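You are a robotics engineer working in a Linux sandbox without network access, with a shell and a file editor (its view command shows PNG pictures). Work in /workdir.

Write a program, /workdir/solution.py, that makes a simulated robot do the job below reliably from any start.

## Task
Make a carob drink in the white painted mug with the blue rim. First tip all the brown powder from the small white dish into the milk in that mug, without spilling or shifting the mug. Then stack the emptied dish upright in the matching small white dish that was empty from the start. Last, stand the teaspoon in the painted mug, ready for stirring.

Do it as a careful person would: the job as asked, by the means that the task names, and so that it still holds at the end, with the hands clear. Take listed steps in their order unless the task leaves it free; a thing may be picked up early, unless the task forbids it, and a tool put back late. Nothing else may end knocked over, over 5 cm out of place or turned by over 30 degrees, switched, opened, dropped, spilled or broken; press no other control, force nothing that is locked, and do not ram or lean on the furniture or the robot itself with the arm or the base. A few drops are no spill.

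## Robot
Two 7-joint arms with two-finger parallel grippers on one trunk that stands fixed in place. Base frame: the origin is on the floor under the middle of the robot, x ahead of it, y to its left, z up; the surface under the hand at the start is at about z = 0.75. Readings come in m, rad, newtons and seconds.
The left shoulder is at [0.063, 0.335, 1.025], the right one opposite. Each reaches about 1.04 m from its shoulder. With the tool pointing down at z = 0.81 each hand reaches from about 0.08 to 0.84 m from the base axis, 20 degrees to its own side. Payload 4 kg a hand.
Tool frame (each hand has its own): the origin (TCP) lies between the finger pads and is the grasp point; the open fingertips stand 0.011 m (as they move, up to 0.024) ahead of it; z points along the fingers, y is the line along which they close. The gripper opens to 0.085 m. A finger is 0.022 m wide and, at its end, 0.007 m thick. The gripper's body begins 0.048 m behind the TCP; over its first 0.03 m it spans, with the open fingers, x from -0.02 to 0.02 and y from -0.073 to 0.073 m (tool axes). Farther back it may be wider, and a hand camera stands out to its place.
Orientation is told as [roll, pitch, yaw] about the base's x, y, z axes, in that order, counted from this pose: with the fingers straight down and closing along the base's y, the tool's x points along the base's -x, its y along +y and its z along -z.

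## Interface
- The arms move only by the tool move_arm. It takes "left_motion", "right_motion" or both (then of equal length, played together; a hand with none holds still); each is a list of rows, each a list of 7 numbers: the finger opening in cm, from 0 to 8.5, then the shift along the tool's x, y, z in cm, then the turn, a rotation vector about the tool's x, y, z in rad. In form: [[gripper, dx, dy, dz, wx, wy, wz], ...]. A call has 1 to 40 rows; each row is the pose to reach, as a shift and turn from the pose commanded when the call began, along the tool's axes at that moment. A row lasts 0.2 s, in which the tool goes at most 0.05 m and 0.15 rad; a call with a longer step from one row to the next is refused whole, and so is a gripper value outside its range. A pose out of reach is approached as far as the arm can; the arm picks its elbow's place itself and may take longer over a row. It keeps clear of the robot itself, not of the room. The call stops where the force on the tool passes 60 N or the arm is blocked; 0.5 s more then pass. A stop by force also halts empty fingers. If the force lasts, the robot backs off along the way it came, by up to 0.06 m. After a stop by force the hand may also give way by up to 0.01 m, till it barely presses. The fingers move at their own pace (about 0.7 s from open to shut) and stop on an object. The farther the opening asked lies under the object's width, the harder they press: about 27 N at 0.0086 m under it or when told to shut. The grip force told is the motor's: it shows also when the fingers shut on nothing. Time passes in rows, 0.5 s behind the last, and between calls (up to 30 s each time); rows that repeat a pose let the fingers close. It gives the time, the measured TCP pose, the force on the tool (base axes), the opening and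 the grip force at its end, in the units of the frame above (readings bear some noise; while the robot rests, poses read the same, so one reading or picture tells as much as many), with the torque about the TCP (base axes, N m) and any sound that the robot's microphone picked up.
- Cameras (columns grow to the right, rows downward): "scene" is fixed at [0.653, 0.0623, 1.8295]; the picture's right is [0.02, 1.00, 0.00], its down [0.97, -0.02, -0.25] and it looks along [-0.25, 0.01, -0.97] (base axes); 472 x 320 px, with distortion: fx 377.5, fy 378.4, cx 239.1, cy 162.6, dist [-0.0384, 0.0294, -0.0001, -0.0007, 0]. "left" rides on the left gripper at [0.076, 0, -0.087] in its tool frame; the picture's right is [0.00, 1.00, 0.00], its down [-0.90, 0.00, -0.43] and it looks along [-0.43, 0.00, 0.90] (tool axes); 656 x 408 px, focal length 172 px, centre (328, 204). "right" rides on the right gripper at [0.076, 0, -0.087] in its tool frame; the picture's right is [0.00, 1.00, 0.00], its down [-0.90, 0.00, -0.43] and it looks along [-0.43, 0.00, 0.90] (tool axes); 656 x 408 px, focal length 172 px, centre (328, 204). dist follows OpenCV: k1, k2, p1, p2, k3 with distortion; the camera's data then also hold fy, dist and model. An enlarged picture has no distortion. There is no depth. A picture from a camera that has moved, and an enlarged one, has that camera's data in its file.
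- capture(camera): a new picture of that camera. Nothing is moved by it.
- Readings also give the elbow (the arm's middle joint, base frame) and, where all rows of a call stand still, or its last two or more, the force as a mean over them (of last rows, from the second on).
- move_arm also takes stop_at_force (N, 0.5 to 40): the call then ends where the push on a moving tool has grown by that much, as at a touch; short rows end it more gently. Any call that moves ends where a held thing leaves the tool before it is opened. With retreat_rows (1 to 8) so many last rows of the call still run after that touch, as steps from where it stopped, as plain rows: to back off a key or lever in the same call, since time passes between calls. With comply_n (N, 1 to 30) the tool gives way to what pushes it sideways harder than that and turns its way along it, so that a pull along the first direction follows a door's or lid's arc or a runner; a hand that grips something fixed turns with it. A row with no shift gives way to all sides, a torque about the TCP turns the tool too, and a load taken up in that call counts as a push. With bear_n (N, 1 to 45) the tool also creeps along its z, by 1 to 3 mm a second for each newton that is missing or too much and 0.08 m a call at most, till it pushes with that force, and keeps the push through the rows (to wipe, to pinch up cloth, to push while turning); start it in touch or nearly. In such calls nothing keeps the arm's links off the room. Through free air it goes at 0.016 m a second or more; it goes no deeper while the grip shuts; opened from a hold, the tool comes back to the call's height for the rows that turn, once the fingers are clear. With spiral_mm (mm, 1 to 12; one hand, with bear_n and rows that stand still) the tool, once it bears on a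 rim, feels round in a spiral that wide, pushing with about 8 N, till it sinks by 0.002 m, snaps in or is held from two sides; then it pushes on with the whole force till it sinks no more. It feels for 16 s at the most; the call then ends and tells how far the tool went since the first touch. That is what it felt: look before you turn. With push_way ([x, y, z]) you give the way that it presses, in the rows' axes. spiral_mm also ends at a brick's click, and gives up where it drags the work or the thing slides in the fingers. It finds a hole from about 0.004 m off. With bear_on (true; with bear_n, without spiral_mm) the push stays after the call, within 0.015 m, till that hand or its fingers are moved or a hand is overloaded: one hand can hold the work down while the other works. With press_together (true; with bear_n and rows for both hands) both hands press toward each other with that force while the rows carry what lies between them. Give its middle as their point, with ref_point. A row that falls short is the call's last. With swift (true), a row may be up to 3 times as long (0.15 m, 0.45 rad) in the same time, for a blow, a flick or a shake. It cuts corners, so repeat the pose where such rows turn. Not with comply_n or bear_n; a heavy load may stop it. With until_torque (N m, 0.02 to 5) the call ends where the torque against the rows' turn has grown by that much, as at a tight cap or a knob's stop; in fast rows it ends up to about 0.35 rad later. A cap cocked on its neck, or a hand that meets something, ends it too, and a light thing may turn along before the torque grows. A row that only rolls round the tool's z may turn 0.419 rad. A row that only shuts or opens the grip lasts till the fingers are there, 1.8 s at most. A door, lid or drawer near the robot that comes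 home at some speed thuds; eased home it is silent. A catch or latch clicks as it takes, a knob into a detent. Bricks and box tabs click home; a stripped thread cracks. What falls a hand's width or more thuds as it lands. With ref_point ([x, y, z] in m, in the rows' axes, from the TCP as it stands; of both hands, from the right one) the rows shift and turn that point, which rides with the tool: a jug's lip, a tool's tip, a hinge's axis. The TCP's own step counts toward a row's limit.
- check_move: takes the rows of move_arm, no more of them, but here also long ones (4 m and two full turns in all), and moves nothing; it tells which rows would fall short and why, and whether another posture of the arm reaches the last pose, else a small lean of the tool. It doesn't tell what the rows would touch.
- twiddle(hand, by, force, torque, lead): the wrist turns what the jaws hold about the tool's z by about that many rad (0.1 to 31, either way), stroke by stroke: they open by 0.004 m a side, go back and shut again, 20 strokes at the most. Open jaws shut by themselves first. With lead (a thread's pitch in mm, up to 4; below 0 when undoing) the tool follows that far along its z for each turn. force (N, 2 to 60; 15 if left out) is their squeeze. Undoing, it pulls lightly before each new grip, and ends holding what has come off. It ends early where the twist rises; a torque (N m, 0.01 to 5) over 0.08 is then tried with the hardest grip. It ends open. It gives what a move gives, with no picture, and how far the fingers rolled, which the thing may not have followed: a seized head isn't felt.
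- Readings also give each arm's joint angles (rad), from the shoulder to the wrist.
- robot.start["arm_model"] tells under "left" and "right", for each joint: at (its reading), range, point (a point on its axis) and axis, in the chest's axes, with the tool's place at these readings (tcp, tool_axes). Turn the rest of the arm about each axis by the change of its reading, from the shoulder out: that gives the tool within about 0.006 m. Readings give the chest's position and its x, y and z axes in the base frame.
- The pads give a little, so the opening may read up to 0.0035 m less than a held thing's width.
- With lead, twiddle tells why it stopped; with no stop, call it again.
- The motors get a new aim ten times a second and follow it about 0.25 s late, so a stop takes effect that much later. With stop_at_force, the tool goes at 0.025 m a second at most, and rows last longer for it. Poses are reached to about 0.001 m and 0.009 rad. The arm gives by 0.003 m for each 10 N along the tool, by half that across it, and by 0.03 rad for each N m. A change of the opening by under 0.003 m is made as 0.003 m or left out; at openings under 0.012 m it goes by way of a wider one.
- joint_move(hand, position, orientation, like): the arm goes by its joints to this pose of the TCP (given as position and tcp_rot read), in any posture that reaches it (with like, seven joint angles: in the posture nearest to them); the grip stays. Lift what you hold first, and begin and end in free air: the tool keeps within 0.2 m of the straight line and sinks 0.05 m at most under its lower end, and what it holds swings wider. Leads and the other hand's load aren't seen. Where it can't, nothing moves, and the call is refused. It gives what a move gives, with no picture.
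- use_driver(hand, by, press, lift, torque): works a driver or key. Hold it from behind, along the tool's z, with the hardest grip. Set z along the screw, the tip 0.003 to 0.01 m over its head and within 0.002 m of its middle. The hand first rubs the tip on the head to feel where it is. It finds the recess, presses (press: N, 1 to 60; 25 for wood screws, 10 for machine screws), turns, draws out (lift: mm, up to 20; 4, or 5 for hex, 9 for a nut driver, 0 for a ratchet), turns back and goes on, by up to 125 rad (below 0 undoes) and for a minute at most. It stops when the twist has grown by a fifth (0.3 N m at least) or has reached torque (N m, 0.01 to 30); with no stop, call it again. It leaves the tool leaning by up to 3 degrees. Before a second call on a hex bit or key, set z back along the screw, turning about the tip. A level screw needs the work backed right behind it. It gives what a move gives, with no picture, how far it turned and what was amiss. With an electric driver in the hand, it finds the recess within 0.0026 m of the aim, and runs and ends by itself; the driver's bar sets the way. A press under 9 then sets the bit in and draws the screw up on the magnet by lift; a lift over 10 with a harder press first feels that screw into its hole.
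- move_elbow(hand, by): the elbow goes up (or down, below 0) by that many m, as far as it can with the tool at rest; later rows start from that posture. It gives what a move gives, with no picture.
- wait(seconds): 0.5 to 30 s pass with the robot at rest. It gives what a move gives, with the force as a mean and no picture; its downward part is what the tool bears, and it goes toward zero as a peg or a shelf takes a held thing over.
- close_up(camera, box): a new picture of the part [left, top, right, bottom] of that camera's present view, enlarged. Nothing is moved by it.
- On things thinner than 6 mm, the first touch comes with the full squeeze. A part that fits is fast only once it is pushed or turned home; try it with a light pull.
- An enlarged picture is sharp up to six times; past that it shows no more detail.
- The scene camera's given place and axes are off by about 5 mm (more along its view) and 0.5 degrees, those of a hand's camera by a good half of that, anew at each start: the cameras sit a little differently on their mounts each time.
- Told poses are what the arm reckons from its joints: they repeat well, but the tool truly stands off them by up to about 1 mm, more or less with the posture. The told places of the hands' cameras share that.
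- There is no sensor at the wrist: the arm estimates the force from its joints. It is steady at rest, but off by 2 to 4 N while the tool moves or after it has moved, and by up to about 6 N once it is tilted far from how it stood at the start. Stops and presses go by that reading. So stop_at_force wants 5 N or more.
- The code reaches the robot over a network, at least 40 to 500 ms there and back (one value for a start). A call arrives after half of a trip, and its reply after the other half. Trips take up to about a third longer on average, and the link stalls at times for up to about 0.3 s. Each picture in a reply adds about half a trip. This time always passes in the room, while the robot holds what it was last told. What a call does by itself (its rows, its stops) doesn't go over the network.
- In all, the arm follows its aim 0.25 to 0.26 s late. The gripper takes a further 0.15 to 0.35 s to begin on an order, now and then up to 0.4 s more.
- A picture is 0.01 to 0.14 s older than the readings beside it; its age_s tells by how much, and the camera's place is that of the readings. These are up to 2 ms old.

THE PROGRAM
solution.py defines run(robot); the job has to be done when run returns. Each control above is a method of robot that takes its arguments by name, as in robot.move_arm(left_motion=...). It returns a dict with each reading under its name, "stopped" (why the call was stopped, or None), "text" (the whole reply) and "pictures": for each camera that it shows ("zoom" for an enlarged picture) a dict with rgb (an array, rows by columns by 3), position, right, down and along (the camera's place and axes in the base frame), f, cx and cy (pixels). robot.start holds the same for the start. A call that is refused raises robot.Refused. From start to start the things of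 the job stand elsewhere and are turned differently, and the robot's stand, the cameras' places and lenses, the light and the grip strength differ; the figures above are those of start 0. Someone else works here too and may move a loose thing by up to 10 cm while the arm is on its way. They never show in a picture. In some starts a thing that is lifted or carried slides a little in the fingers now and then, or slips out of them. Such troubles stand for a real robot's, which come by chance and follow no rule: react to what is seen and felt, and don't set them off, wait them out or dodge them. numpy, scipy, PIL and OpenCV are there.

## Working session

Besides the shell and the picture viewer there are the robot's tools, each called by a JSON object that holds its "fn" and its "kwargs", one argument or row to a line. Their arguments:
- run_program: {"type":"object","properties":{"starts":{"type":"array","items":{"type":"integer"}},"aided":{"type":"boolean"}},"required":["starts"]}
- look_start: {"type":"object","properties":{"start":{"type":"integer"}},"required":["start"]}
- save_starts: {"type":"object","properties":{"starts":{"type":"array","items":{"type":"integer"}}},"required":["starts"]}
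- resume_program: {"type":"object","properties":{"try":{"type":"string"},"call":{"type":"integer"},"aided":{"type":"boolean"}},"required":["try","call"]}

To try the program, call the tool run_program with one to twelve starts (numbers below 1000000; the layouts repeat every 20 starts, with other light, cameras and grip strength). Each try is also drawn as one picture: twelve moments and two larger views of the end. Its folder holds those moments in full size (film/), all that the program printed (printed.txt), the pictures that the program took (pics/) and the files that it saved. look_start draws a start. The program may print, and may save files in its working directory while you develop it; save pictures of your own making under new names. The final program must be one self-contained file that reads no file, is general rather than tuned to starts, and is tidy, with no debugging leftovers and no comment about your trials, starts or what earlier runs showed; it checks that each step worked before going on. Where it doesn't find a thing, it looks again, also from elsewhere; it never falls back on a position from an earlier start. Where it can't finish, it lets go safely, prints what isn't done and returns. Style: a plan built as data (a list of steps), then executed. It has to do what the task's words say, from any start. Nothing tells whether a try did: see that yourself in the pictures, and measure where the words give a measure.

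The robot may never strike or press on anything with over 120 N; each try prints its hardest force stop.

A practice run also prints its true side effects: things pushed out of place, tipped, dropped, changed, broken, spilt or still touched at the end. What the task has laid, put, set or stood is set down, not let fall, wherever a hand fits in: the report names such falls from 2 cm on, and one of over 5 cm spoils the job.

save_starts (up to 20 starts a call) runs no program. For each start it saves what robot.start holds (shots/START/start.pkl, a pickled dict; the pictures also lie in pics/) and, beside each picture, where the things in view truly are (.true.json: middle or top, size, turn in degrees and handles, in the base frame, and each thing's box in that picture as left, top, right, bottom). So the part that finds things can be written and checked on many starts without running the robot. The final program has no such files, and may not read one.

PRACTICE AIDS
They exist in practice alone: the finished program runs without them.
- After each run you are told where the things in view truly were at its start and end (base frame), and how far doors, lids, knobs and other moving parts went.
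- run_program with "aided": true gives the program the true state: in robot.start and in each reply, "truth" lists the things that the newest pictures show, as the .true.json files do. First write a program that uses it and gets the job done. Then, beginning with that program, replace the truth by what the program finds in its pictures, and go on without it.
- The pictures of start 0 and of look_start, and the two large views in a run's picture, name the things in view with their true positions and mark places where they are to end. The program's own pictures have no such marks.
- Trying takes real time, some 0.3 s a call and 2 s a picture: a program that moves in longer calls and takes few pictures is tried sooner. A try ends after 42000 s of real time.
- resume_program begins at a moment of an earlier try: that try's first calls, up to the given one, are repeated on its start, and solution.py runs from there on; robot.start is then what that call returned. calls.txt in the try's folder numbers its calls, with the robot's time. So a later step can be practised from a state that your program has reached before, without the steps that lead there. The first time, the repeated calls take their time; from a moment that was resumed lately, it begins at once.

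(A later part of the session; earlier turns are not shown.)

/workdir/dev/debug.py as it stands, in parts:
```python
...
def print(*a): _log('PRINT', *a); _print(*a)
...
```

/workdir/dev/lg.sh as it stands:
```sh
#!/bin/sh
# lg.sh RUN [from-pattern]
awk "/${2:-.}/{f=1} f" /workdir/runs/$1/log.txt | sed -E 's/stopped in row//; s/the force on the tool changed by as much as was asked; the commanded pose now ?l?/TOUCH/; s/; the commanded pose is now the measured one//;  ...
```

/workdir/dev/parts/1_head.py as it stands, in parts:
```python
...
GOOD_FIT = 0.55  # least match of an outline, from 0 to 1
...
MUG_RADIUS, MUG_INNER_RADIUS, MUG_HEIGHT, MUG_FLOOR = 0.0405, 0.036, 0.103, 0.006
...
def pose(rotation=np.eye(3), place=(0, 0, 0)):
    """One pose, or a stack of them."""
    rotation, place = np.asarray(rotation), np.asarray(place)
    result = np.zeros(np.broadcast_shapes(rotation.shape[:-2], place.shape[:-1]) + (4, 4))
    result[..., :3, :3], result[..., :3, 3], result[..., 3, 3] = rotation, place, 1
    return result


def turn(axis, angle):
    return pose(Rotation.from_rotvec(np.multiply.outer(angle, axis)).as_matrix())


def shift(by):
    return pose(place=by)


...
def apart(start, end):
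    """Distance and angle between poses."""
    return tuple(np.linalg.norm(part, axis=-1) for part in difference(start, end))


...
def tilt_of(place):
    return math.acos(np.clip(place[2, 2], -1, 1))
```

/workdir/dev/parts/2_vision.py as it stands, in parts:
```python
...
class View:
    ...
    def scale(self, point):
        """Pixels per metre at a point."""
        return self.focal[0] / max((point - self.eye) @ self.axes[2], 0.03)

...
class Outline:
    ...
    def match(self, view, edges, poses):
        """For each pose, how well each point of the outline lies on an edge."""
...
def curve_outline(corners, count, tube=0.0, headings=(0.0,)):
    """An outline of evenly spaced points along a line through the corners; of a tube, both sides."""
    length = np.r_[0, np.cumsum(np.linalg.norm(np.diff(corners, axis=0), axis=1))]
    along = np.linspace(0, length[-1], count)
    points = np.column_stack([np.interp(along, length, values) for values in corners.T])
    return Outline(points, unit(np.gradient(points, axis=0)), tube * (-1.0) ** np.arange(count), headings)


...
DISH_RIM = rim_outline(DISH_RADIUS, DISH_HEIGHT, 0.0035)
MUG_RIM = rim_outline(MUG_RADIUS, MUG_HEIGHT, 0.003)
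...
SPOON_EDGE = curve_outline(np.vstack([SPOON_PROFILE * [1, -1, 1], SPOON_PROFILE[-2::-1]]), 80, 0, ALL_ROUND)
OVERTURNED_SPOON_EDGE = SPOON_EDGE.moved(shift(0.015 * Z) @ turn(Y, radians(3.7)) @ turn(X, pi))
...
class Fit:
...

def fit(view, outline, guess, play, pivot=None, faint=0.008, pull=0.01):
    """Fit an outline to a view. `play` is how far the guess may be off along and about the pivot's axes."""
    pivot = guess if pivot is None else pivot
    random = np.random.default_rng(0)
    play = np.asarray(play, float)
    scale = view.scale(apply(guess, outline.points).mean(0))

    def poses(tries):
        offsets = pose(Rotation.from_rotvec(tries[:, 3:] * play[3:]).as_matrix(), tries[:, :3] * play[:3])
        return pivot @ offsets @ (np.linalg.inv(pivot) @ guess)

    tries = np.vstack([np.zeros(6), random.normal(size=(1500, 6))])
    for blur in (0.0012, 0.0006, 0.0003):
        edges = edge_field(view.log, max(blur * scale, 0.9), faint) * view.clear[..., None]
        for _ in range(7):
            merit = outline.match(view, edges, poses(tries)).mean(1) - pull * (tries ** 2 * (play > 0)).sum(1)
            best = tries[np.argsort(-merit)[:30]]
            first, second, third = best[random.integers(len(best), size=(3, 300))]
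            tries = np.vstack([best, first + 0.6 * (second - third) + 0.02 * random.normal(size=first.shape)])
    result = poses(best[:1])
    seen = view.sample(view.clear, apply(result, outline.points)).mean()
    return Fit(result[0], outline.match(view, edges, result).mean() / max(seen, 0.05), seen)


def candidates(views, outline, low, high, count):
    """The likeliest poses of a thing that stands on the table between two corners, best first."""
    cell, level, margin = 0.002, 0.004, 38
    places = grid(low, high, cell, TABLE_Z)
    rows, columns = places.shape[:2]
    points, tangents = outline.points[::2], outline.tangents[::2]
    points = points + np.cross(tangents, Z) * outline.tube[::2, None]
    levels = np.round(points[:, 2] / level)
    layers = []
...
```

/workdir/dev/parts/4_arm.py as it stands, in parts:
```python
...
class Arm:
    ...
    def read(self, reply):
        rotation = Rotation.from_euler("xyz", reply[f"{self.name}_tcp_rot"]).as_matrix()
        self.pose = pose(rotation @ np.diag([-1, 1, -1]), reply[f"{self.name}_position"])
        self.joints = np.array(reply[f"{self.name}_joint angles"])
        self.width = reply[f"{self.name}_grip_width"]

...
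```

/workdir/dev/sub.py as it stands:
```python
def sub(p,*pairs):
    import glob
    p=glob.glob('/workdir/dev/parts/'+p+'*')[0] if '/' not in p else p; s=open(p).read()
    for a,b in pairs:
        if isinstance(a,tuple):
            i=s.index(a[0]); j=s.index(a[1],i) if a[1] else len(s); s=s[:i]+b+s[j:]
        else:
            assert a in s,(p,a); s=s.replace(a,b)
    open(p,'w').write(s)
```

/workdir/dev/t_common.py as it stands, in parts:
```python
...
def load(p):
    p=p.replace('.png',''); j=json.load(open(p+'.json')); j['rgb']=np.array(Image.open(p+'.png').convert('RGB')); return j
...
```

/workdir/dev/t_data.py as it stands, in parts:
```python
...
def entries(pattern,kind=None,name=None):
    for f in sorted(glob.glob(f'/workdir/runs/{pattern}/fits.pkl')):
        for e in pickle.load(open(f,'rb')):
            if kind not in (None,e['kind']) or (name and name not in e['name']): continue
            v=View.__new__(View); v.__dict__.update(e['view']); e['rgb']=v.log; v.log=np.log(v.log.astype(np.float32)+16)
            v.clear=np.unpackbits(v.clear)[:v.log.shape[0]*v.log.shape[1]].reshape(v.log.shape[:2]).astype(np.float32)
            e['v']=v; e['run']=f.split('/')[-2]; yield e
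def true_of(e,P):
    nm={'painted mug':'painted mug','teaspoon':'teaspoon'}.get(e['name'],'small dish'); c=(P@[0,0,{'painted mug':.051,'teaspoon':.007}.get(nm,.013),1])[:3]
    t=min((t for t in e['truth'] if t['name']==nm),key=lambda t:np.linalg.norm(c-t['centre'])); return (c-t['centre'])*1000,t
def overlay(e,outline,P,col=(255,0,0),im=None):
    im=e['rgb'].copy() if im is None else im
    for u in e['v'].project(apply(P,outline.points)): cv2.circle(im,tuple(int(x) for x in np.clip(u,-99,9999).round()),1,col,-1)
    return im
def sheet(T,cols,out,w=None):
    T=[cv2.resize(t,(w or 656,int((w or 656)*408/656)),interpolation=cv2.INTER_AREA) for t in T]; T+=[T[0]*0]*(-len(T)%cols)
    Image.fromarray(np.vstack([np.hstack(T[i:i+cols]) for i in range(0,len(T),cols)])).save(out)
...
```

```bash
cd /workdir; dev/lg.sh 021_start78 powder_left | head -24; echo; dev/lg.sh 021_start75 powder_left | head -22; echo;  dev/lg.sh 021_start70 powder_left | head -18
```

```text
 97.6 #40 powder_left 0.0mm2
 109.1 #44 ROUTE powder dish right hold0 cost 5.2 [60 0] 0s q [ 0.29 1.03 0.09 1.15 -1.58 0.81 1.86]
 109.1 #45 hold 0.90/0.58 (far 0.90) w=0.006 d=[ 0.4 1.1 -0.8] r=[1.7 3.4 2.5] err [ 0.7 4.1 -4.8] tilt 4.5/8
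 109.1 #46 see empty dish by right: ok 0.76/0.46 d=3.6 err [ 0.9 -0.5 0. ] tilt 0.0/0
 112.8 #48 hold 0.84/0.65 (far 0.87) w=0.006 d=[-0.4 -0.5 -0.3] r=[-0.5 0.9 -0.9] err [ 1. 3.7 -4.4] tilt 1.8/6
 112.8 #49 see empty dish by right: ok 0.79/0.58 d=0.7 err [ 0.5 -1.2 0. ] tilt 0.0/0
 126.0 PRINT stack the emptied dish in the other one: the empty dish is no longer where it was
 128.6 #58 see empty dish by left: NO 0.44/1.00 d=5.1 err [ 10. 405.3 0. ] tilt 0.0/0
 128.6 #59 see empty dish by scene: NO 0.48/1.00 d=5.1 err [ 36.4 401.1 0. ] tilt 0.0/0
 128.6 #60 see empty dish by left: NO 0.35/1.00 d=7.3 err [-122. 126.7 0. ] tilt 0.0/0
 128.6 #61 see empty dish by scene: NO 0.42/1.00 d=0.9 err [-115.2 134.9 0. ] tilt 0.0/0
 128.6 #62 see empty dish by left: NO 0.35/1.00 d=7.7 err [-265.8 -501.8 0. ] tilt 0.0/0
 128.6 #63 see empty dish by scene: NO 0.38/1.00 d=0.9 err [-250.2 -516.6 0. ] tilt 0.0/0
 140.4 #65 ROUTE None left hold0 cost 0.6 [0] 0s q [-0.3 0.58 0.44 1.29 -1.02 1.73 2.04]
 140.4 #69 see empty dish by left: NO 0.42/1.00 d=1.8 err [-82.6 110.2 0. ] tilt 0.0/0
 140.4 #70 see empty dish by scene: NO 0.25/1.00 d=10.4 err [-101.6 113. 0. ] tilt 0.0/0
 140.4 #71 see empty dish by left: NO 0.40/1.00 d=8.8 err [-239.4 -502.5 0. ] tilt 0.0/0
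 140.4 #72 see empty dish by scene: NO 0.45/1.00 d=4.8 err [-240.6 -511.6 0. ] tilt 0.0/0
 152.2 #74 ROUTE None left hold0 cost 0.6 [0] 0s q [-0.36 -0.26 -0.57 1.92 -0.07 0.82 -0.13]
 152.2 #78 see empty dish by left: NO 0.47/1.00 d=3.5 err [ 17.3 398. 0. ] tilt 0.0/0
 152.2 #79 see empty dish by scene: NO 0.50/1.00 d=6.3 err [ 36.2 399.6 0. ] tilt 0.0/0
 152.2 #80 see empty dish by left: NO 0.42/1.00 d=2.1 err [-245. -506.8 0. ] tilt 0.0/0
 152.2 #81 see empty dish by scene: NO 0.40/1.00 d=5.2 err [-239.6 -509.4 0. ] tilt 0.0/0
 152.2 PRINT stack the emptied dish in the other one: the empty dish is not to be seen

 88.8 #40 powder_left 0.0mm2
 103.5 #44 ROUTE powder dish left hold0 cost 2.7 [30 35] 0s q [ 0.78 1.19 1.21 1.07 -0.85 0.7 -0.49]
 103.5 #45 hold 0.91/0.55 (far 0.91) w=0.006 d=[-3.3 3.7 2.9] r=[ 0.2 -2.9 -0.3] err [ 3.5 -3.2 -5.6] tilt 3.0/1
 103.5 #46 see empty dish by left: ok 0.88/1.00 d=2.2 err [-0.6 -0.8 0. ] tilt 0.0/0
 106.3 #48 hold 0.84/0.58 (far 0.87) w=0.006 d=[-0. -0.6 0.5] r=[ 0.4 -1.4 0.2] err [ 3.9 -3.3 -5.9] tilt 1.6/3
 106.3 #49 see empty dish by left: ok 0.87/0.58 d=0.1 err [-0.5 -0.7 0. ] tilt 0.0/0
 118.2 PRINT stack the emptied dish in the other one: the empty dish is no longer where it was
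 120.0 #58 see empty dish by left: NO 0.25/1.00 d=2.3 err [ 40.1 387.1 0. ] tilt 0.0/0
 120.0 #59 see empty dish by scene: NO 0.46/1.00 d=9.2 err [ 31.3 400.3 0. ] tilt 0.0/0
 120.0 #60 see empty dish by right: NO 0.38/0.52 d=3.5 err [126.9 211.7 0. ] tilt 0.0/0
 120.0 #61 see empty dish by scene: NO 0.30/1.00 d=6.1 err [121.2 221.1 0. ] tilt 0.0/0
 120.0 #62 see empty dish by right: NO 0.36/1.00 d=4.3 err [-243.1 -530.3 0. ] tilt 0.0/0
 120.0 #63 see empty dish by scene: NO 0.36/1.00 d=4.4 err [-248.7 -525.1 0. ] tilt 0.0/0
 130.3 #65 ROUTE None right hold0 cost 0.8 [0] 0s q [-0.3 0.58 0.46 1.29 -1.03 1.74 2.04]
 130.3 #69 see empty dish by left: NO 0.24/1.00 d=2.7 err [ 41.1 386.3 0. ] tilt 0.0/0
 130.3 #70 see empty dish by scene: NO 0.51/1.00 d=10.6 err [ 31.6 402.4 0. ] tilt 0.0/0
 130.3 #71 see empty dish by right: NO 0.39/1.00 d=3.5 err [-244.7 -525.8 0. ] tilt 0.0/0
 130.3 #72 see empty dish by scene: NO 0.33/1.00 d=3.8 err [-240.7 -522. 0. ] tilt 0.0/0
 141.0 #74 ROUTE None right hold0 cost 0.6 [0] 0s q [-0.35 -0.26 -0.56 1.93 -0.06 0.81 -0.13]
 141.0 #78 see empty dish by left: NO 0.28/1.00 d=2.9 err [ 43.6 388.2 0. ] tilt 0.0/0
 141.0 #79 see empty dish by scene: NO 0.51/1.00 d=10.1 err [ 32.2 401.7 0. ] tilt 0.0/0
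 141.0 #80 see empty dish by right: NO 0.37/1.00 d=1.6 err [-238.6 -521. 0. ] tilt 0.0/0

 94.1 #40 powder_left 0.0mm2
 105.8 #44 ROUTE powder dish right hold0 cost 0.7 [60 35] 0s q [ 0.41 0.86 0.16 1.49 -1.66 0.75 1.95]
 105.8 #45 hold 0.91/0.62 (far 0.91) w=0.0063 d=[ 0.7 -0.1 -0.2] r=[0.7 1.4 0.7] err [ 1.3 2. -1.8] tilt 1.9/2
 105.8 #46 see empty dish by right: ok 0.88/0.67 d=3.5 err [1.7 1.2 0. ] tilt 0.0/0
 109.1 #48 hold 0.79/0.63 (far 0.79) w=0.0063 d=[-0.7 -0.1 1.1] r=[-0.2 -0.2 -0.2] err [ 1.7 2.5 -2.9] tilt 0.5/1
 109.1 #49 see empty dish by right: ok 0.85/0.54 d=1.1 err [1.3 0.2 0. ] tilt 0.0/0
 121.5 PRINT stack the emptied dish in the other one: the empty dish is no longer where it was
 123.3 #58 see empty dish by left: NO 0.45/1.00 d=4.5 err [263.5 264.6 0. ] tilt 0.0/0
 123.3 #59 see empty dish by scene: ok 0.55/1.00 d=5.0 err [277.5 259.6 0. ] tilt 0.0/0
 123.3 PRINT stack the emptied dish in the other one: no clear way is within reach
 132.5 #61 ROUTE powder dish right hold0 cost -0.9 [1203 90] 0s q [ 0.55 0.97 0.14 1.18 -1.31 1.02 1.79]
 143.9 #63 EXTRA 26 (right): TOUCH [0.5805, 0.2101, 0.7827] F [0.2, -1.1, 1.0] w 0.0063
 151.7 #67 ROUTE None right hold0 cost 1.4 [0] 0s q [-0.15 -0.18 0.76 2.15 -0.79 1.14 1.79]
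 154.5 #69 ROUTE None left hold0 cost 0.4 [0] 0s q [-0.36 0.56 0.34 1.29 -0.98 1.69 2.01]
 157.3 #71 ROUTE None right hold0 cost 1.3 [0] 0s q [-0.21 0.6 0.62 1.29 -1.1 1.8 2.07]
 161.2 #76 ROUTE None left hold0 cost 0.3 [0] 0s q [-0.48 -0.14 0.5 2.15 -0.85 1.2 1.85]
 163.9 #78 ROUTE None right hold0 cost 0.7 [0] 0s q [-0.13 -0.19 0.78 2.15 -0.79 1.13 1.79]
 163.9 #82 see powder dish by left: ok 0.90/1.00 d=0.6 err [ 1.7 -1.4 0. ] tilt 0.0/0
```

```bash
cd /workdir && dev/lg.sh 021_start79 "ROUTE teaspoon" | head -10; for s in 70 72 75 77 79 62 35; do dev/lg.sh 021_start$s powder_left | grep -B3 -A1 "TOUCH" | grep -A2 -B1 "see empty dish" | grep -v "see empty" | tail -3; done; dev/lg.sh 021_start70 "ROUTE teaspoon" | grep -v "ROUTE None" | head -48
```

```text
 146.6 #63 ROUTE teaspoon right hold3 cost 2.6 [0] [285 -7] 1s q [-0.31 0.47 -0.33 1.87 0.37 0.95 0.78]
 146.6 #64 see teaspoon by right: ok 0.82/1.00 d=2.0 up(other 0.71) err [-0.3 -1.4 0. ] tilt 0.0/0
 149.1 #66 see teaspoon by right: ok 0.83/1.00 d=0.5 up(other 0.69) err [-0.6 -1. 0. ] tilt 0.0/0
 154.6 #68 EXTRA 14 (right): TOUCH [0.475, -0.3527, 0.7756] F [2.4, 0.0, 0.3] w 0.022
 161.8 #73 EXTRA 8 (right): the held thing left the tool [0.5291, -0.1845, 0.9187] F [1.9, -0.7, 0.8] w 0.0
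 161.8 PRINT stand the teaspoon in the mug: the teaspoon slipped out of the fingers
 165.2 #75 ROUTE None right hold0 cost 0.5 [0] 0s q [-1.13 -0.11 -0.08 2.13 -0.9 1.28 1.93]
 165.2 #82 see teaspoon by right: NO 0.62/1.00 d=2.0 up(other 0.55) err [370.2 576.9 750. ] tilt 0.0/18
 165.2 #83 see teaspoon by scene: NO 0.53/1.00 d=2.8 FLIP(other 0.53) err [367.6 573.5 750. ] tilt 0.0/18
 165.2 #84 see teaspoon by right: NO 0.54/1.00 d=1.8 up(other 0.53) err [423.9 587.5 750. ] tilt 0.0/18
 262.3 #137 hold 0.92/0.55 (far 0.91) w=0.0063 d=[ 0.8 0.1 -0.9] r=[ 0. -1.2 -0.3] err [-1. -4.4 -3.1] tilt 0.9/4
 274.0 #142 EXTRA 12 (left): TOUCH [0.7663, 0.1946, 0.8029] F [1.7, 0.0, 0.6] w 0.0063
 278.0 #145 see powder dish by left: ok 0.80/0.41 d=1.1 err [-0.7 -3.8 -0.9] tilt 0.6/6
 109.7 #48 hold 0.76/0.63 (far 0.75) w=0.0064 d=[0.3 0.6 0.8] r=[0.3 0.5 0.3] err [ 0.5 1.4 -2. ] tilt 0.6/1
 120.5 #53 EXTRA 10 (right): TOUCH [0.6068, 0.2747, 0.805] F [-0.7, -1.1, 1.0] w 0.0064
 124.4 #56 see powder dish by right: ok 0.87/0.46 d=0.7 err [ 0.6 0. -1.6] tilt 0.8/0
 387.3 #299 hold 0.71/0.62 (far 0.80) w=0.006 d=[-1.7 -2.4 0.9] r=[0.9 0.9 1.2] err [ 3.6 -2.1 -5.1] tilt 1.6/4
 399.8 #304 EXTRA 15 (left): TOUCH [0.9008, 0.2827, 0.8031] F [5.3, 0.4, 0.9] w 0.006
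 404.5 #307 see powder dish by left: ok 0.90/0.42 d=1.5 err [ 0.9 -2.7 0.3] tilt 0.3/8
 123.6 #48 hold 0.91/0.58 (far 0.92) w=0.0067 d=[ 0.1 0.3 -1.3] r=[1.5 0.2 2.2] err [ 0.3 1.5 -1.4] tilt 2.3/2
 138.0 #53 EXTRA 13 (right): TOUCH [0.7265, 0.1013, 0.8037] F [4.1, -1.7, 1.3] w 0.0067
 143.0 #56 see powder dish by right: ok 0.86/0.46 d=1.2 err [ 0.3 0.1 -0.3] tilt 1.1/2
 113.0 #48 hold 0.83/0.53 (far 0.88) w=0.0046 d=[-0.1 -0.3 1.2] r=[ 0.7 -1.9 0.2] err [ 2.1 -0.8 -0. ] tilt 1.8/7
 124.6 #53 EXTRA 9 (left): TOUCHi [0.6409, 0.1661, 0.8034] F [-0.5, -2.9, 1.8] w 0.0046
 128.8 #56 see powder dish by left: ok 0.65/0.47 d=3.0 err [ 4.6 -1.6 -1.4] tilt 1.5/10
 97.1 #48 hold 0.89/0.52 (far 0.82) w=0.0064 d=[-0.3 -0. 0.5] r=[-0.4 1.2 -1. ] err [-0.1 2.8 -2.8] tilt 1.5/4
 108.9 #53 EXTRA 14 (right): TOUCH [0.8972, 0.1212, 0.8001] F [0.2, -0.2, -0.7] w 0.0064
 112.8 #56 see powder dish by right: ok 0.76/0.41 d=0.8 err [-0.5 3.7 0. ] tilt 0.6/7
 110.2 #50 hold 0.91/0.54 (far 0.91) w=0.0056 d=[-2.6 2.7 3.5] r=[ 1.8 -3.8 1. ] err [ 2.3 -2.2 -5.1] tilt 4.1/1
 121.6 #55 EXTRA 15 (left): TOUCH [0.9061, 0.2922, 0.8026] F [0.3, -1.8, 0.0] w 0.0056
 126.1 #58 see powder dish by left: ok 0.91/0.39 d=2.5 err [ 0.7 -1.4 -0.4] tilt 0.5/6
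 288.7 #152 ROUTE teaspoon right hold7 cost 5.1 [0] [917 270] 1s q [ 0.56 0.71 0.6 1.64 -0.99 0.53 0.26]
 288.7 #153 see teaspoon by right: ok 0.59/1.00 d=2.8 up(other 0.50) err [2.6 3.3 0. ] tilt 0.0/0
 291.5 #155 see teaspoon by right: NO 0.52/0.82 d=3.7 up(other 0.52) err [6.1 2.2 0. ] tilt 0.0/0
 291.5 PRINT pick up the teaspoon: the teaspoon is no longer where it was
 298.4 #165 see teaspoon by right: ok 0.66/1.00 d=5.8 up(other 0.49) err [4.3 5. 0. ] tilt 0.0/0
 312.2 #167 ROUTE teaspoon right hold7 cost 5.1 [0] [917 270] 1s q [ 0.53 0.7 0.56 1.64 -0.95 0.51 0.23]
 312.2 #168 see teaspoon by right: NO 0.54/1.00 d=2.7 FLIP(other 0.52) err [3.8 2.4 0. ] tilt 0.0/0
 312.2 PRINT pick up the teaspoon: the teaspoon is no longer where it was
 317.4 #178 see teaspoon by right: ok 0.65/1.00 d=5.6 up(other 0.52) err [5. 5.5 0. ] tilt 0.0/0
 331.6 #180 ROUTE teaspoon right hold7 cost 5.1 [0] [917 270] 1s q [ 0.55 0.7 0.58 1.64 -0.96 0.52 0.23]
 331.6 #181 see teaspoon by right: ok 0.59/1.00 d=3.4 FLIP(other 0.55) err [3.6 2.5 0. ] tilt 0.0/0
 335.1 #183 see teaspoon by right: NO 0.54/0.76 d=0.8 up(other 0.50) err [4.2 2. 0. ] tilt 0.0/0
 335.1 PRINT pick up the teaspoon: the teaspoon is no longer where it was
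 342.2 #193 see teaspoon by right: NO 0.60/1.00 d=2.0 FLIP(other 0.50) err [-12.6 489.7 0. ] tilt 0.0/0
 342.2 #194 see teaspoon by scene: NO 0.52/1.00 d=2.9 up(other 0.52) err [-16.3 489.3 0. ] tilt 0.0/0
 342.2 #195 see teaspoon by right: NO 0.50/1.00 d=9.1 up(other 0.37) err [-1.4 -6. 0. ] tilt 0.0/0
 342.2 #196 see teaspoon by scene: ok 0.82/1.00 d=2.4 up(other 0.73) err [-10.8 -3.6 0. ] tilt 0.0/0
 360.6 #198 ROUTE teaspoon right hold8 cost 2.7 [0] [917 90] 1s q [ 0.44 0.86 0.37 1.19 -0.08 0.74 2.63]
 360.6 #199 see teaspoon by right: NO 0.55/1.00 d=8.6 up(other 0.38) err [-2.2 -2.8 0. ] tilt 0.0/0
 360.6 PRINT pick up the teaspoon: the teaspoon is no longer where it was
 368.4 #209 see teaspoon by right: ok 0.69/1.00 d=1.1 up(other 0.52) err [2.6 3. 0. ] tilt 0.0/0
 384.0 #211 ROUTE teaspoon right hold8 cost 3.8 [0] [917 90] 1s q [ 0.46 0.91 0.4 1.1 -0.1 0.81 2.58]
 384.0 #212 see teaspoon by right: ok 0.59/1.00 d=5.4 up(other 0.46) err [ 1.4 -2.3 0. ] tilt 0.0/0
 386.4 #214 see teaspoon by right: ok 0.55/1.00 d=0.8 up(other 0.33) err [ 2.2 -2.6 0. ] tilt 0.0/0
 392.4 #216 EXTRA 17 (right): TOUCH [0.812, -0.2251, 0.776] F [-1.3, 0.5, 1.8] w 0.022
 400.8 #221 ROUTE teaspoon right hold0 cost -0.1 [917 90] 0s q [ 0.91 0.79 0.85 1.48 -0.15 1.18 1.44]
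 410.8 #223 EXTRA 19 (right): TOUCH [0.5406, -0.2362, 0.7761] F [-1.5, -0.7, 2.1] w 0.0077
 418.4 #234 see teaspoon by right: ok 0.67/1.00 d=2.6 up(other 0.62) err [ 5. -0.2 0. ] tilt 0.0/0
 433.4 #236 ROUTE teaspoon right hold3 cost 3.2 [0] [135 7] 1s q [ 0.29 0.6 0.22 1.61 -0.37 0.95 -1.52]
 433.4 #237 see teaspoon by right: ok 0.83/1.00 d=4.1 up(other 0.67) err [ 0.9 -0.6 0. ] tilt 0.0/0
 435.8 #239 see teaspoon by right: NO 0.06/0.76 d=10.0 FLIP(other 0.05) err [-22.3 -55.7 0. ] tilt 0.0/0
 435.8 PRINT pick up the teaspoon: the teaspoon is no longer where it was
 443.5 #249 see teaspoon by right: ok 0.65/1.00 d=4.0 up(other 0.55) err [ 5.5 -3.5 0. ] tilt 0.0/5
 458.8 #251 ROUTE teaspoon right hold3 cost 3.3 [0] [135 7] 1s q [ 0.36 0.67 0.2 1.45 -0.34 1. -1.72]
 458.8 #252 see teaspoon by right: ok 0.79/1.00 d=6.0 up(other 0.66) err [ 0.4 -0.4 0. ] tilt 0.0/5
 461.2 #254 see teaspoon by right: ok 0.66/1.00 d=5.8 up(other 0.60) err [-0. -6.3 0. ] tilt 0.0/5
 466.6 #256 EXTRA 14 (right): TOUCH [0.5702, -0.2158, 0.7753] F [-1.8, 0.7, 1.3] w 0.0224
 474.6 #261 ROUTE teaspoon right hold0 cost 0.7 [135 7] 0s q [ 0.21 0.94 0.03 0.78 -0.16 1.53 -0.95]
 474.6 #262 see mug by right: ok 0.98/1.00 d=2.9 err [-0.3 -1.8 -0. ] tilt 0.0/0
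 474.6 #263 hold 0.84/0.61 (far 0.84) w=0.0091 d=[-5.6 1.7 5.4] r=[-1.6 -0.6 -0.6] err [-0.6 -0.6 -4. ] tilt 1.9/5
 490.9 #266 EXTRA 25 (right): the held thing left the tool [0.7681, -0.1098, 0.8694] F [-2.5, 0.2, 0.2] w 0.0
 490.9 PRINT stand the teaspoon in the mug: the teaspoon slipped out of the fingers
```

```bash
cd /workdir
grep -h "left the tool" runs/0*/log.txt | sed -E 's/.*(#[0-9]+).*row ([0-9]+).*(\[[^]]*\]) F.*/\1 r\2 \3/' | tr '\n' ';' | cut -c1-900; python3 - <<'E'
exec(open('/workdir/dev/t_data.py').read())
T=[overlay(e,SPOON_EDGE,e['pose']) for e in entries('021_start70','see','spoon') if e['n'] in (153,155,165,199,212,214)]
sheet(T,3,'/workdir/pics/c.png',560)
E
```

```text
#87 r5 [0.6061, -0.2573, 0.9];#117 r4 [0.614, -0.162, 0.8829];#101 r1 [0.8362, -0.3157, 0.7978];#68 r7 [0.6127, -0.0996, 0.9245];#73 r5 [0.7671, -0.2433, 0.9105];#86 r4 [0.7242, 0.1654, 0.9865];#25 r1 [0.6011, -0.24, 0.7959];#44 r4 [0.6007, -0.2409, 0.8724];#27 r5 [0.6522, -0.1356, 0.9076];#64 r6 [0.5762, 0.2034, 0.9107];#266 r25 [0.7681, -0.1098, 0.8694];#73 r8 [0.5291, -0.1845, 0.9187];
```

View /workdir/pics/c.png

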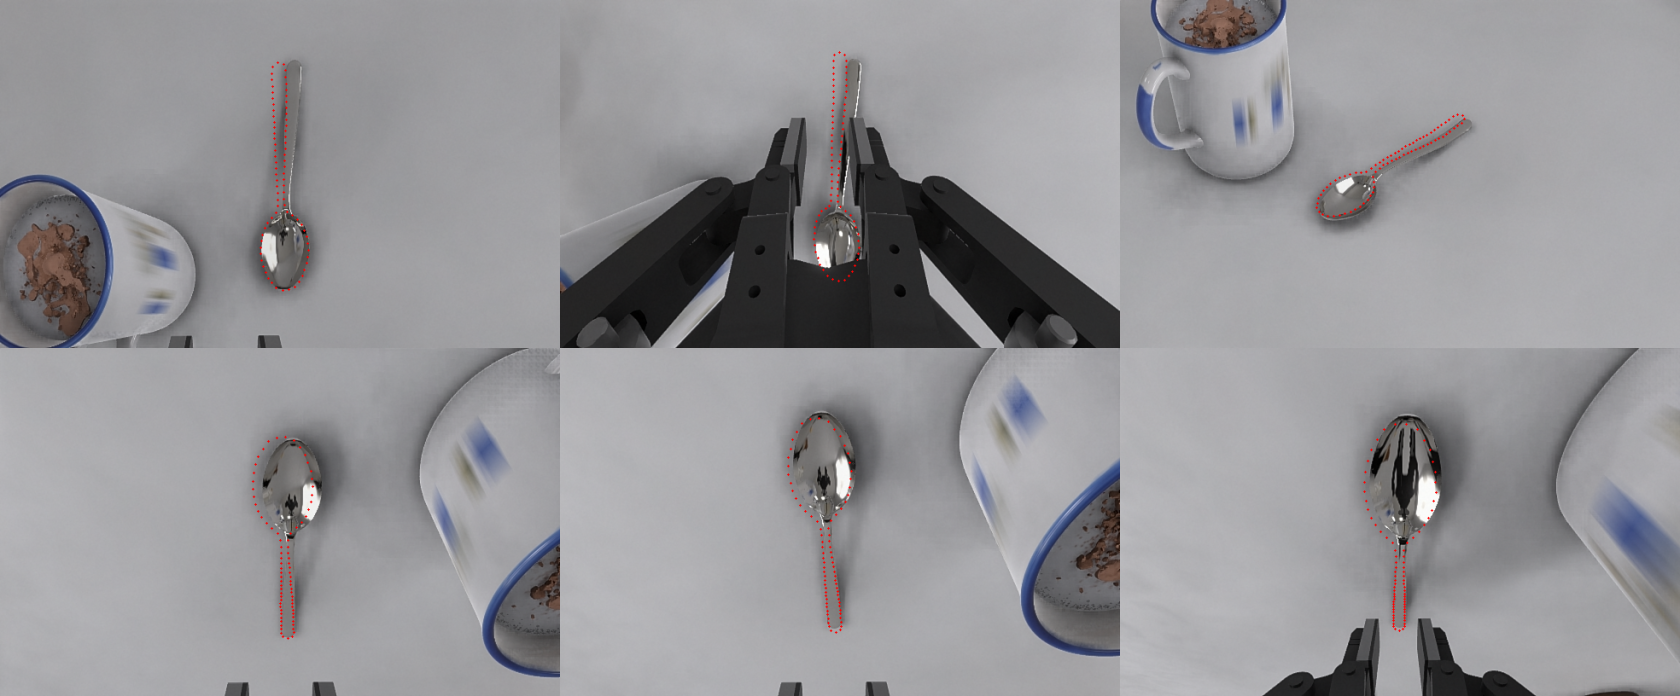

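```bash
cd /workdir && python3 - <<'E'
exec(open('/workdir/dev/t_data.py').read())
T=[]
for e in entries('021_start70','see','spoon'):
  if e['n'] in (153,155,165,199,212,214):
    f=fit(e['v'],SPOON_EDGE,e['pose'],[.006,.006,0,.3,0,.06]); print(e['n'],round(f.score,2),np.degrees(tilt_of(f.pose)).round(),true_of(e,f.pose)[0].round(1), {k:v for k,v in true_of(e,f.pose)[1].items() if k in('size','tilt','centre','yaw')})
    T.append(overlay(e,SPOON_EDGE,f.pose)[20:380,200:460])
Image.fromarray(np.hstack(T)).save('/workdir/pics/c.png')
E
```

```text
153 0.58 7.0 [ 2.9  2.8 -0. ] {'centre': [0.795, -0.218, 0.757], 'size': [0.14, 0.029, 0.014], 'yaw': 161.0, 'tilt': 0}
155 0.49 36.0 [11.7  5.1 -1.3] {'centre': [0.795, -0.218, 0.757], 'size': [0.14, 0.029, 0.014], 'yaw': 161.0, 'tilt': 0}
165 0.68 10.0 [ 4.2  5.2 -0.1] {'centre': [0.795, -0.218, 0.757], 'size': [0.14, 0.029, 0.014], 'yaw': 161.0, 'tilt': 0}
199 0.58 6.0 [-2.3 -2.8 -0. ] {'centre': [0.795, -0.218, 0.757], 'size': [0.14, 0.029, 0.014], 'yaw': 161.0, 'tilt': 0}
212 0.62 5.0 [ 1.4 -2.4 -0. ] {'centre': [0.795, -0.218, 0.757], 'size': [0.14, 0.029, 0.014], 'yaw': 161.0, 'tilt': 0}
214 0.55 5.0 [ 1.5 -2.7 -0. ] {'centre': [0.795, -0.218, 0.757], 'size': [0.14, 0.029, 0.014], 'yaw': 161.0, 'tilt': 0}
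```

View /workdir/pics/c.png

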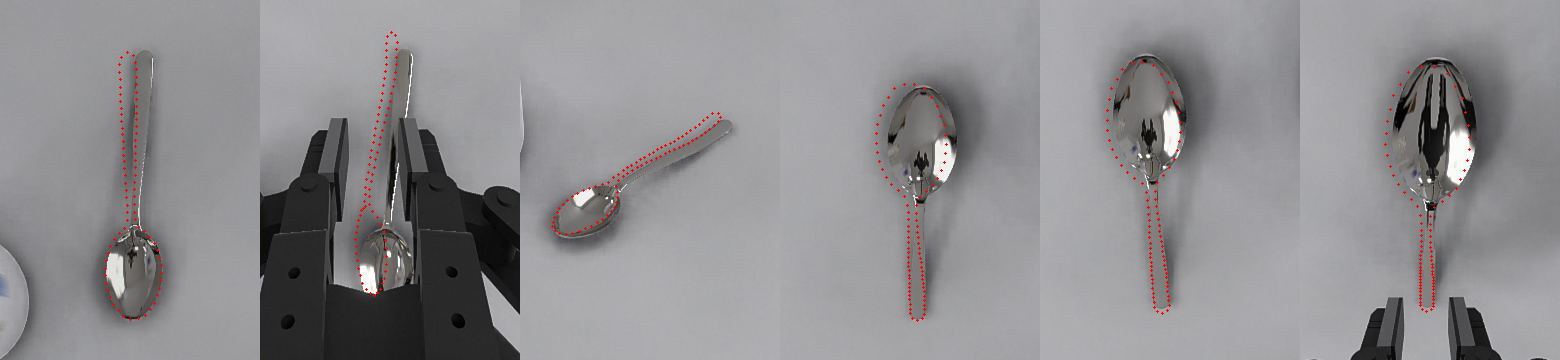

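```bash
cd /workdir && cat > dev/t_sfit.py <<'E'
exec(open('/workdir/dev/t_data.py').read())
E=[e for e in entries('02*','see','spoon') if np.linalg.norm(true_of(e,e['pose'])[0])<15 and e['tool'] is not None]
ef0=edge_field
def make(kind,k):
    def ef(img,blur,faint):
        if kind=='cs':
            e=ef0(img,blur,faint); return e-k*cv2.GaussianBlur(e,(0,0),4*blur)
        mixed = cv2.GaussianBlur(cv2.transform(img, np.float32([[.3, .5, .2], [.4, 0, -.4]])), (0, 0), blur)
        across, down = (cv2.Scharr(mixed, cv2.CV_32F, *order, scale=blur / 32) for order in ((1, 0), (0, 1)))
        aa, dd, ad = (across ** 2).sum(-1), (down ** 2).sum(-1), (across * down).sum(-1)
        return np.dstack([aa - dd, 2 * ad]) / (np.maximum(aa + dd,k*cv2.GaussianBlur(np.sqrt(aa+dd),(0,0),3*blur)**2) + faint ** 2)[..., None]
    return ef
src=open('/workdir/dev/parts/2_vision.py').read(); src=src[src.index('def fit('):src.index('def candidates')]
for kind,k,bl in eval(sys.argv[1]):
    exec(src.replace('(0.0012, 0.0006, 0.0003)',str(bl)))
    edge_field=make(kind,k); R=[]
    for e in E:
        t=true_of(e,e['pose'])[1]; S=shift([*t['centre'][:2],.75])@turn(Z,radians(t['yaw']))
        if S[:3,0]@e['pose'][:3,0]<0: S=S@turn(Z,pi)
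        f=fit(e['v'],OVERTURNED_SPOON_EDGE if t['tilt']>90 else SPOON_EDGE,*e['args'][0])
        d=(np.linalg.inv(S)@f.pose@[-.04,0,0,1])[:2]-[-.04,0]; R.append([*abs(d)*1000,f.score,np.degrees(apart(S,f.pose)[1])])
    R=np.array(R); p=lambda i:np.percentile(R[:,i],[50,80,90,100]).round(1)
    print(kind,k,bl,len(R),'x',p(0),'y',p(1),'a',p(3),'score',np.sort(R[:,2])[[0,1,3,20]].round(2),flush=True)
E
export OMP_NUM_THREADS=1; A="(.0012,.0006,.0003)"; B="(.0006,.0004,.0003)"; python3 dev/t_sfit.py "[('cs',0,$A),('cs',0,$B),('cs',.7,$A),('cs',.7,$B)]" > /tmp/a.txt & python3 dev/t_sfit.py "[('n',2,$A),('n',2,$B),('n',4,$A),('n',4,$B)]"; wait; cat /tmp/a.txt
```

```text
n 2 (0.0012, 0.0006, 0.0003) 42 x [1.1 2.2 3.1 6.2] y [0.7 2.3 2.7 5.6] a [0.4 1.3 1.6 4.1] score [0.29 0.34 0.42 0.56]
n 2 (0.0006, 0.0004, 0.0003) 42 x [1.3 2.3 3.7 6.1] y [0.8 2.2 2.5 3.9] a [0.4 1.2 2.3 2.7] score [0.33 0.42 0.49 0.59]
n 4 (0.0012, 0.0006, 0.0003) 42 x [1.4 2.1 3.4 6. ] y [0.8 2.3 2.7 6.7] a [0.5 1.2 1.4 5.1] score [0.21 0.22 0.32 0.42]
n 4 (0.0006, 0.0004, 0.0003) 42 x [1.3 2.  3.2 5.3] y [0.9 2.2 2.6 5.6] a [0.4 1.1 1.4 2.8] score [0.26 0.32 0.34 0.43]
```

```bash
cd /workdir && cat /tmp/a.txt; export OMP_NUM_THREADS=1; A="(.0012,.0006,.0003)"; B="(.0006,.0004,.0003)"; python3 dev/t_sfit.py "[('cs',0,$A),('cs',0,$B)]" > /tmp/a.txt 2>&1 & python3 dev/t_sfit.py "[('cs',.7,$A),('cs',.7,$B),('cs',1,$A)]" > /tmp/b.txt 2>&1; wait; cat /tmp/a.txt /tmp/b.txt; free -m | head -2
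```

```text
cs 0 (0.0012, 0.0006, 0.0003) 42 x [1.6 2.6 3.3 6.2] y [1.2 4.1 7.5 8.6] a [1.5 2.5 3.4 6.9] score [0.36 0.5  0.52 0.67]
cs 0 (0.0006, 0.0004, 0.0003) 42 x [1.1 2.1 2.3 6.1] y [0.7 2.4 2.5 7.5] a [0.4 1.4 1.6 4.9] score [0.5  0.51 0.62 0.73]
               total        used        free      shared  buff/cache   available
Mem:            3984         347        3658          13         199        3636bash:  6884 Killed                     python3 dev/t_sfit.py "[('cs',.7,$A),('cs',.7,$B),('cs',1,$A)]" > /tmp/b.txt 2>&1
```

```bash
cd /workdir && python3 - <<'E'
import pickle,glob
for f in glob.glob('/workdir/runs/021_start7[589]/fits.pkl'):
    D=pickle.load(open(f,'rb')); D=[e for e in D if e['n']<100 or ('75' in f and e['n']>290)]; pickle.dump(D,open(f,'wb'))
exec(open('dev/sub.py').read())
sub('2_',('''    tries = np.vstack([np.zeros(6), random.normal(size=(1500, 6))])
    for blur in (0.0012, 0.0006, 0.0003):
''','''    tries = np.zeros((1, 6))
    for blur, fresh in ((0.0012, 1000), (0.0006, 2500), (0.0003, 0)):
        tries = np.vstack([tries[:1], random.normal(size=(fresh, 6))]) if fresh else tries
'''))
s=open('dev/t_sfit.py').read().replace("'(0.0012, 0.0006, 0.0003)'","'((0.0012, 1000), (0.0006, 2500), (0.0003, 0))'"); open('dev/t_sfit.py','w').write(s)
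E
export OMP_NUM_THREADS=1; A="((.0012,1000),(.0006,2500),(.0003,0))"; B="((.0007,2000),(.0004,3000),(.0003,0))"; C="((.0006,4000),(.0004,0),(.0003,0))"; python3 dev/t_sfit.py "[('cs',0,$A),('cs',0,$B),('cs',0,$C)]" > /tmp/a.txt 2>&1 & python3 dev/t_sfit.py "[('cs',.7,$A),('cs',.7,$B),('cs',.7,$C)]" > /tmp/b.txt 2>&1; wait; cat /tmp/a.txt /tmp/b.txt
```

```text
cs 0 ((0.0012, 1000), (0.0006, 2500), (0.0003, 0)) 42 x [1.1 2.1 2.3 6.2] y [0.7 2.4 2.5 7.5] a [0.4 1.4 1.6 5. ] score [0.5  0.51 0.62 0.73]
cs 0 ((0.0007, 2000), (0.0004, 3000), (0.0003, 0)) 42 x [1.  2.  2.2 4.7] y [0.7 2.3 2.5 4.9] a [0.5 1.4 1.6 3.4] score [0.5  0.51 0.65 0.74]
cs 0 ((0.0006, 4000), (0.0004, 0), (0.0003, 0)) 42 x [1.1 2.1 2.5 6.7] y [0.7 2.3 2.5 7.5] a [0.4 1.4 1.6 4.9] score [0.47 0.51 0.62 0.73]
cs 0.7 ((0.0012, 1000), (0.0006, 2500), (0.0003, 0)) 42 x [1.7 2.5 4.6 7.6] y [ 0.6  2.3  2.5 11.4] a [0.4 1.2 1.4 5.2] score [0.2  0.27 0.32 0.38]
cs 0.7 ((0.0007, 2000), (0.0004, 3000), (0.0003, 0)) 42 x [1.2 2.2 2.5 5.8] y [0.7 2.3 2.5 4.7] a [0.4 1.3 1.6 3.4] score [0.22 0.33 0.35 0.38]
cs 0.7 ((0.0006, 4000), (0.0004, 0), (0.0003, 0)) 42 x [1.7 2.3 3.  7.6] y [ 0.6  2.1  2.4 11.4] a [0.4 1.  1.4 3.1] score [0.2  0.29 0.34 0.38]
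```

```bash
cd /workdir && sed -i 's/((0.0012, 1000), (0.0006, 2500), (0.0003, 0))/((0.0007, 2000), (0.0004, 3000), (0.0003, 0))/' dev/parts/2_vision.py && python3 - <<'E'
exec(open('/workdir/dev/t_data.py').read())
R=[]
for e in entries('021*','see'):
    if 'spoon' in e['name'] or e['tool'] is None: continue
    a=np.linalg.norm(true_of(e,e['pose'])[0][:2]); f=fit(e['v'],MUG_RIM if 'mug' in e['name'] else DISH_RIM,*e['args'][0])
    R.append([a,np.linalg.norm(true_of(e,f.pose)[0][:2]),f.score])
R=np.array(R); G=R[R[:,0]<12]; print(len(G),np.percentile(G[:,:2],[50,90,100],axis=0).T,np.sort(G[:,2])[:6],'false',np.sort(R[R[:,0]>12,2])[-5:])
E
```

```text
67 [[1.4547 3.8786 7.0336]
 [1.2459 2.9551 7.0608]] [0.7277 0.7379 0.7487 0.76   0.7611 0.7664] false [0.9839 0.9864 0.9899 0.99   0.9911]
```

```bash
cd /workdir && python3 - <<'E'
exec(open('/workdir/dev/t_data.py').read())
rows=[]
for s in (70,72,75,77,62,35):
    E=list(entries(f'021_start{s}','mug')); rows.append(np.vstack([cv2.resize(e['rgb'][:,124:532],(270,270),interpolation=cv2.INTER_AREA) if e['rgb'].shape[1]>600 else cv2.resize(e['rgb'][:,76:396],(270,270)) for e in E[-3:]]))
Image.fromarray(np.hstack(rows)).save('/workdir/pics/c.png')
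E
```

```text
(no output)
```

View /workdir/pics/c.png

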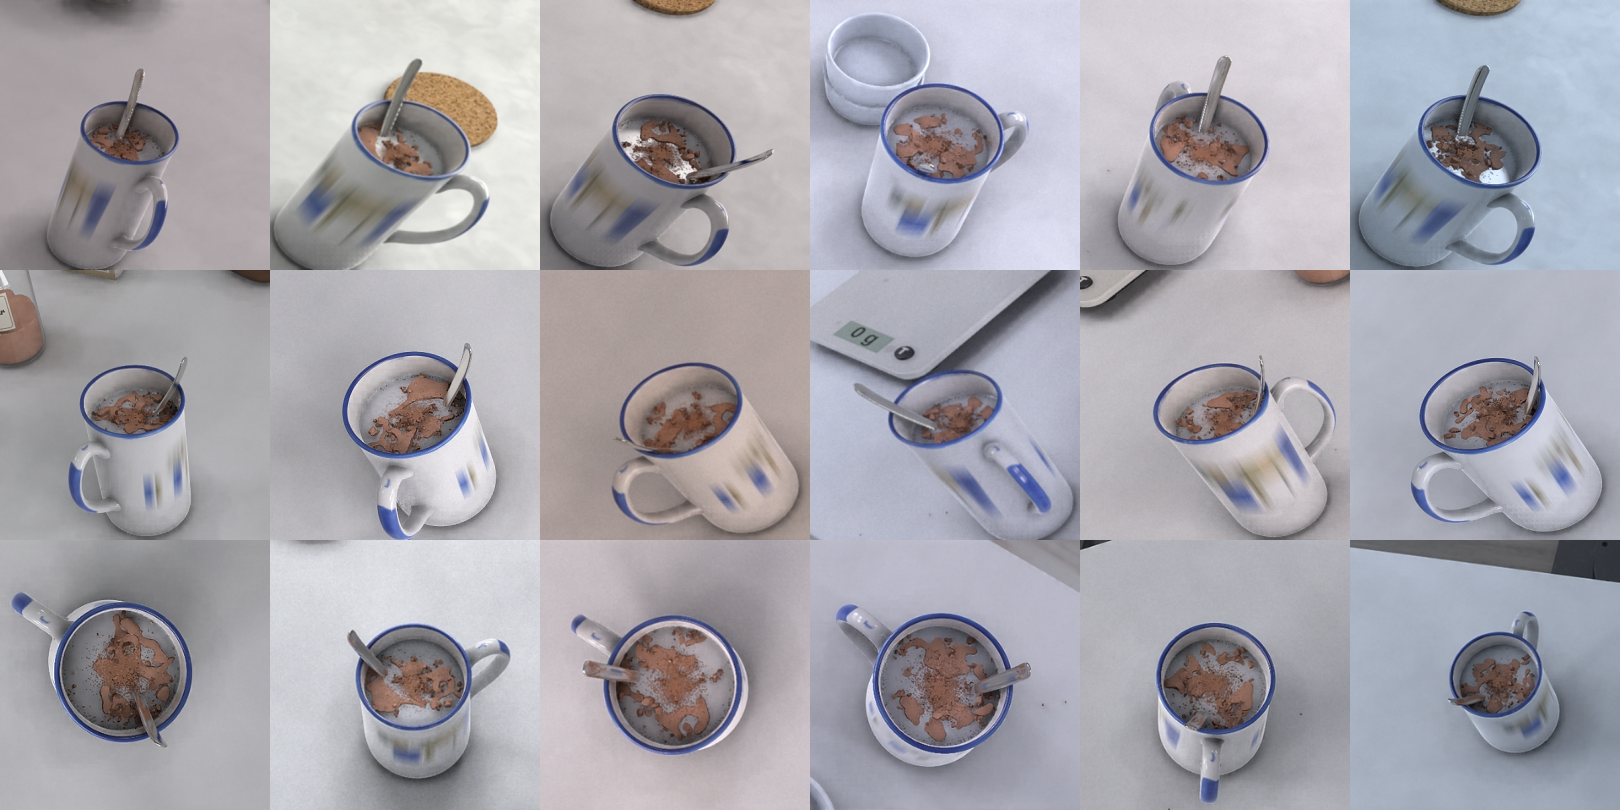

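```bash
cd /workdir && python3 - <<'E'
exec(open('dev/sub.py').read())
s=open('dev/parts/3_things.py').read().rstrip('\n')+'''


def handle_over_rim(views, mug):
    """The best match, in all of the views at once, of a spoon's handle that leans on the mug's rim."""
    bearing, lean, skew = np.radians(list(itertools.product(range(0, 360, 2), (22, 30, 38), range(-20, 21, 10)))).T
    leaning = (turn(Z, bearing) @ shift((MUG_INNER_RADIUS - 0.001, 0, MUG_HEIGHT))
               @ turn(Z, skew) @ turn(Y, pi / 2 + lean) @ shift(0.04 * X))
    handles = [curve_outline(np.array([-0.066 * X, -0.025 * X]), 24, half) for half in (0.001, 0.0025, 0.004)]
    score = np.zeros(len(leaning))
    for view in views:
        rim = fit(view, MUG_RIM, mug, [0.005, 0.005, 0, 0, 0, 0]).pose
        edges = edge_field(view.log, 0.0007 * view.scale(rim[:3, 3]), 0.02) * view.clear[..., None]
        score += np.max([handle.match(view, edges, rim @ leaning).mean(1) for handle in handles], axis=0)
    return Fit(mug @ leaning[score.argmax()], score.max() / len(views), 1.0)


'''
open('dev/parts/3_things.py','w').write(s)
E
cat > dev/t_mug.py <<'E'
exec(open('/workdir/dev/t_data.py').read())
for s in (70,72,75,77,62,35,79):
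    E=list(entries(f'021_start{s}','mug')); o=[]
    for i in list(range(0,len(E),3))[-4:]:
        f=handle_over_rim([e['v'] for e in E[i:i+3]],E[i]['pose']); t=[t for t in E[i+2]['truth'] if t['name']=='teaspoon']
        o.append(f"{'IN' if t and t[0]['centre'][2]>.8 else 'no'} {f.score:.2f}")
    print(s,o,f.pose[:3,3])
E
python3 dev/t_mug.py
```

```text
70 ['no 0.20', 'no 0.20', 'no 0.20', 'IN 0.49'] [ 0.7803 -0.1212  0.8159]
72 ['no 0.27', 'IN 0.71'] [ 0.5451 -0.1743  0.8184]
75 ['no 0.09', 'no 0.08', 'no 0.08', 'IN 0.61'] [ 0.4882 -0.0151  0.8184]
77 ['no 0.28', 'IN 0.61'] [0.5637 0.1731 0.8215]
62 ['no 0.23', 'IN 0.65'] [0.5863 0.0736 0.8184]
35 ['no 0.23', 'IN 0.60'] [ 0.5129 -0.0197  0.8215]
79 ['no 0.12', 'no 0.12'] [ 0.6564 -0.0255  0.8215]
```

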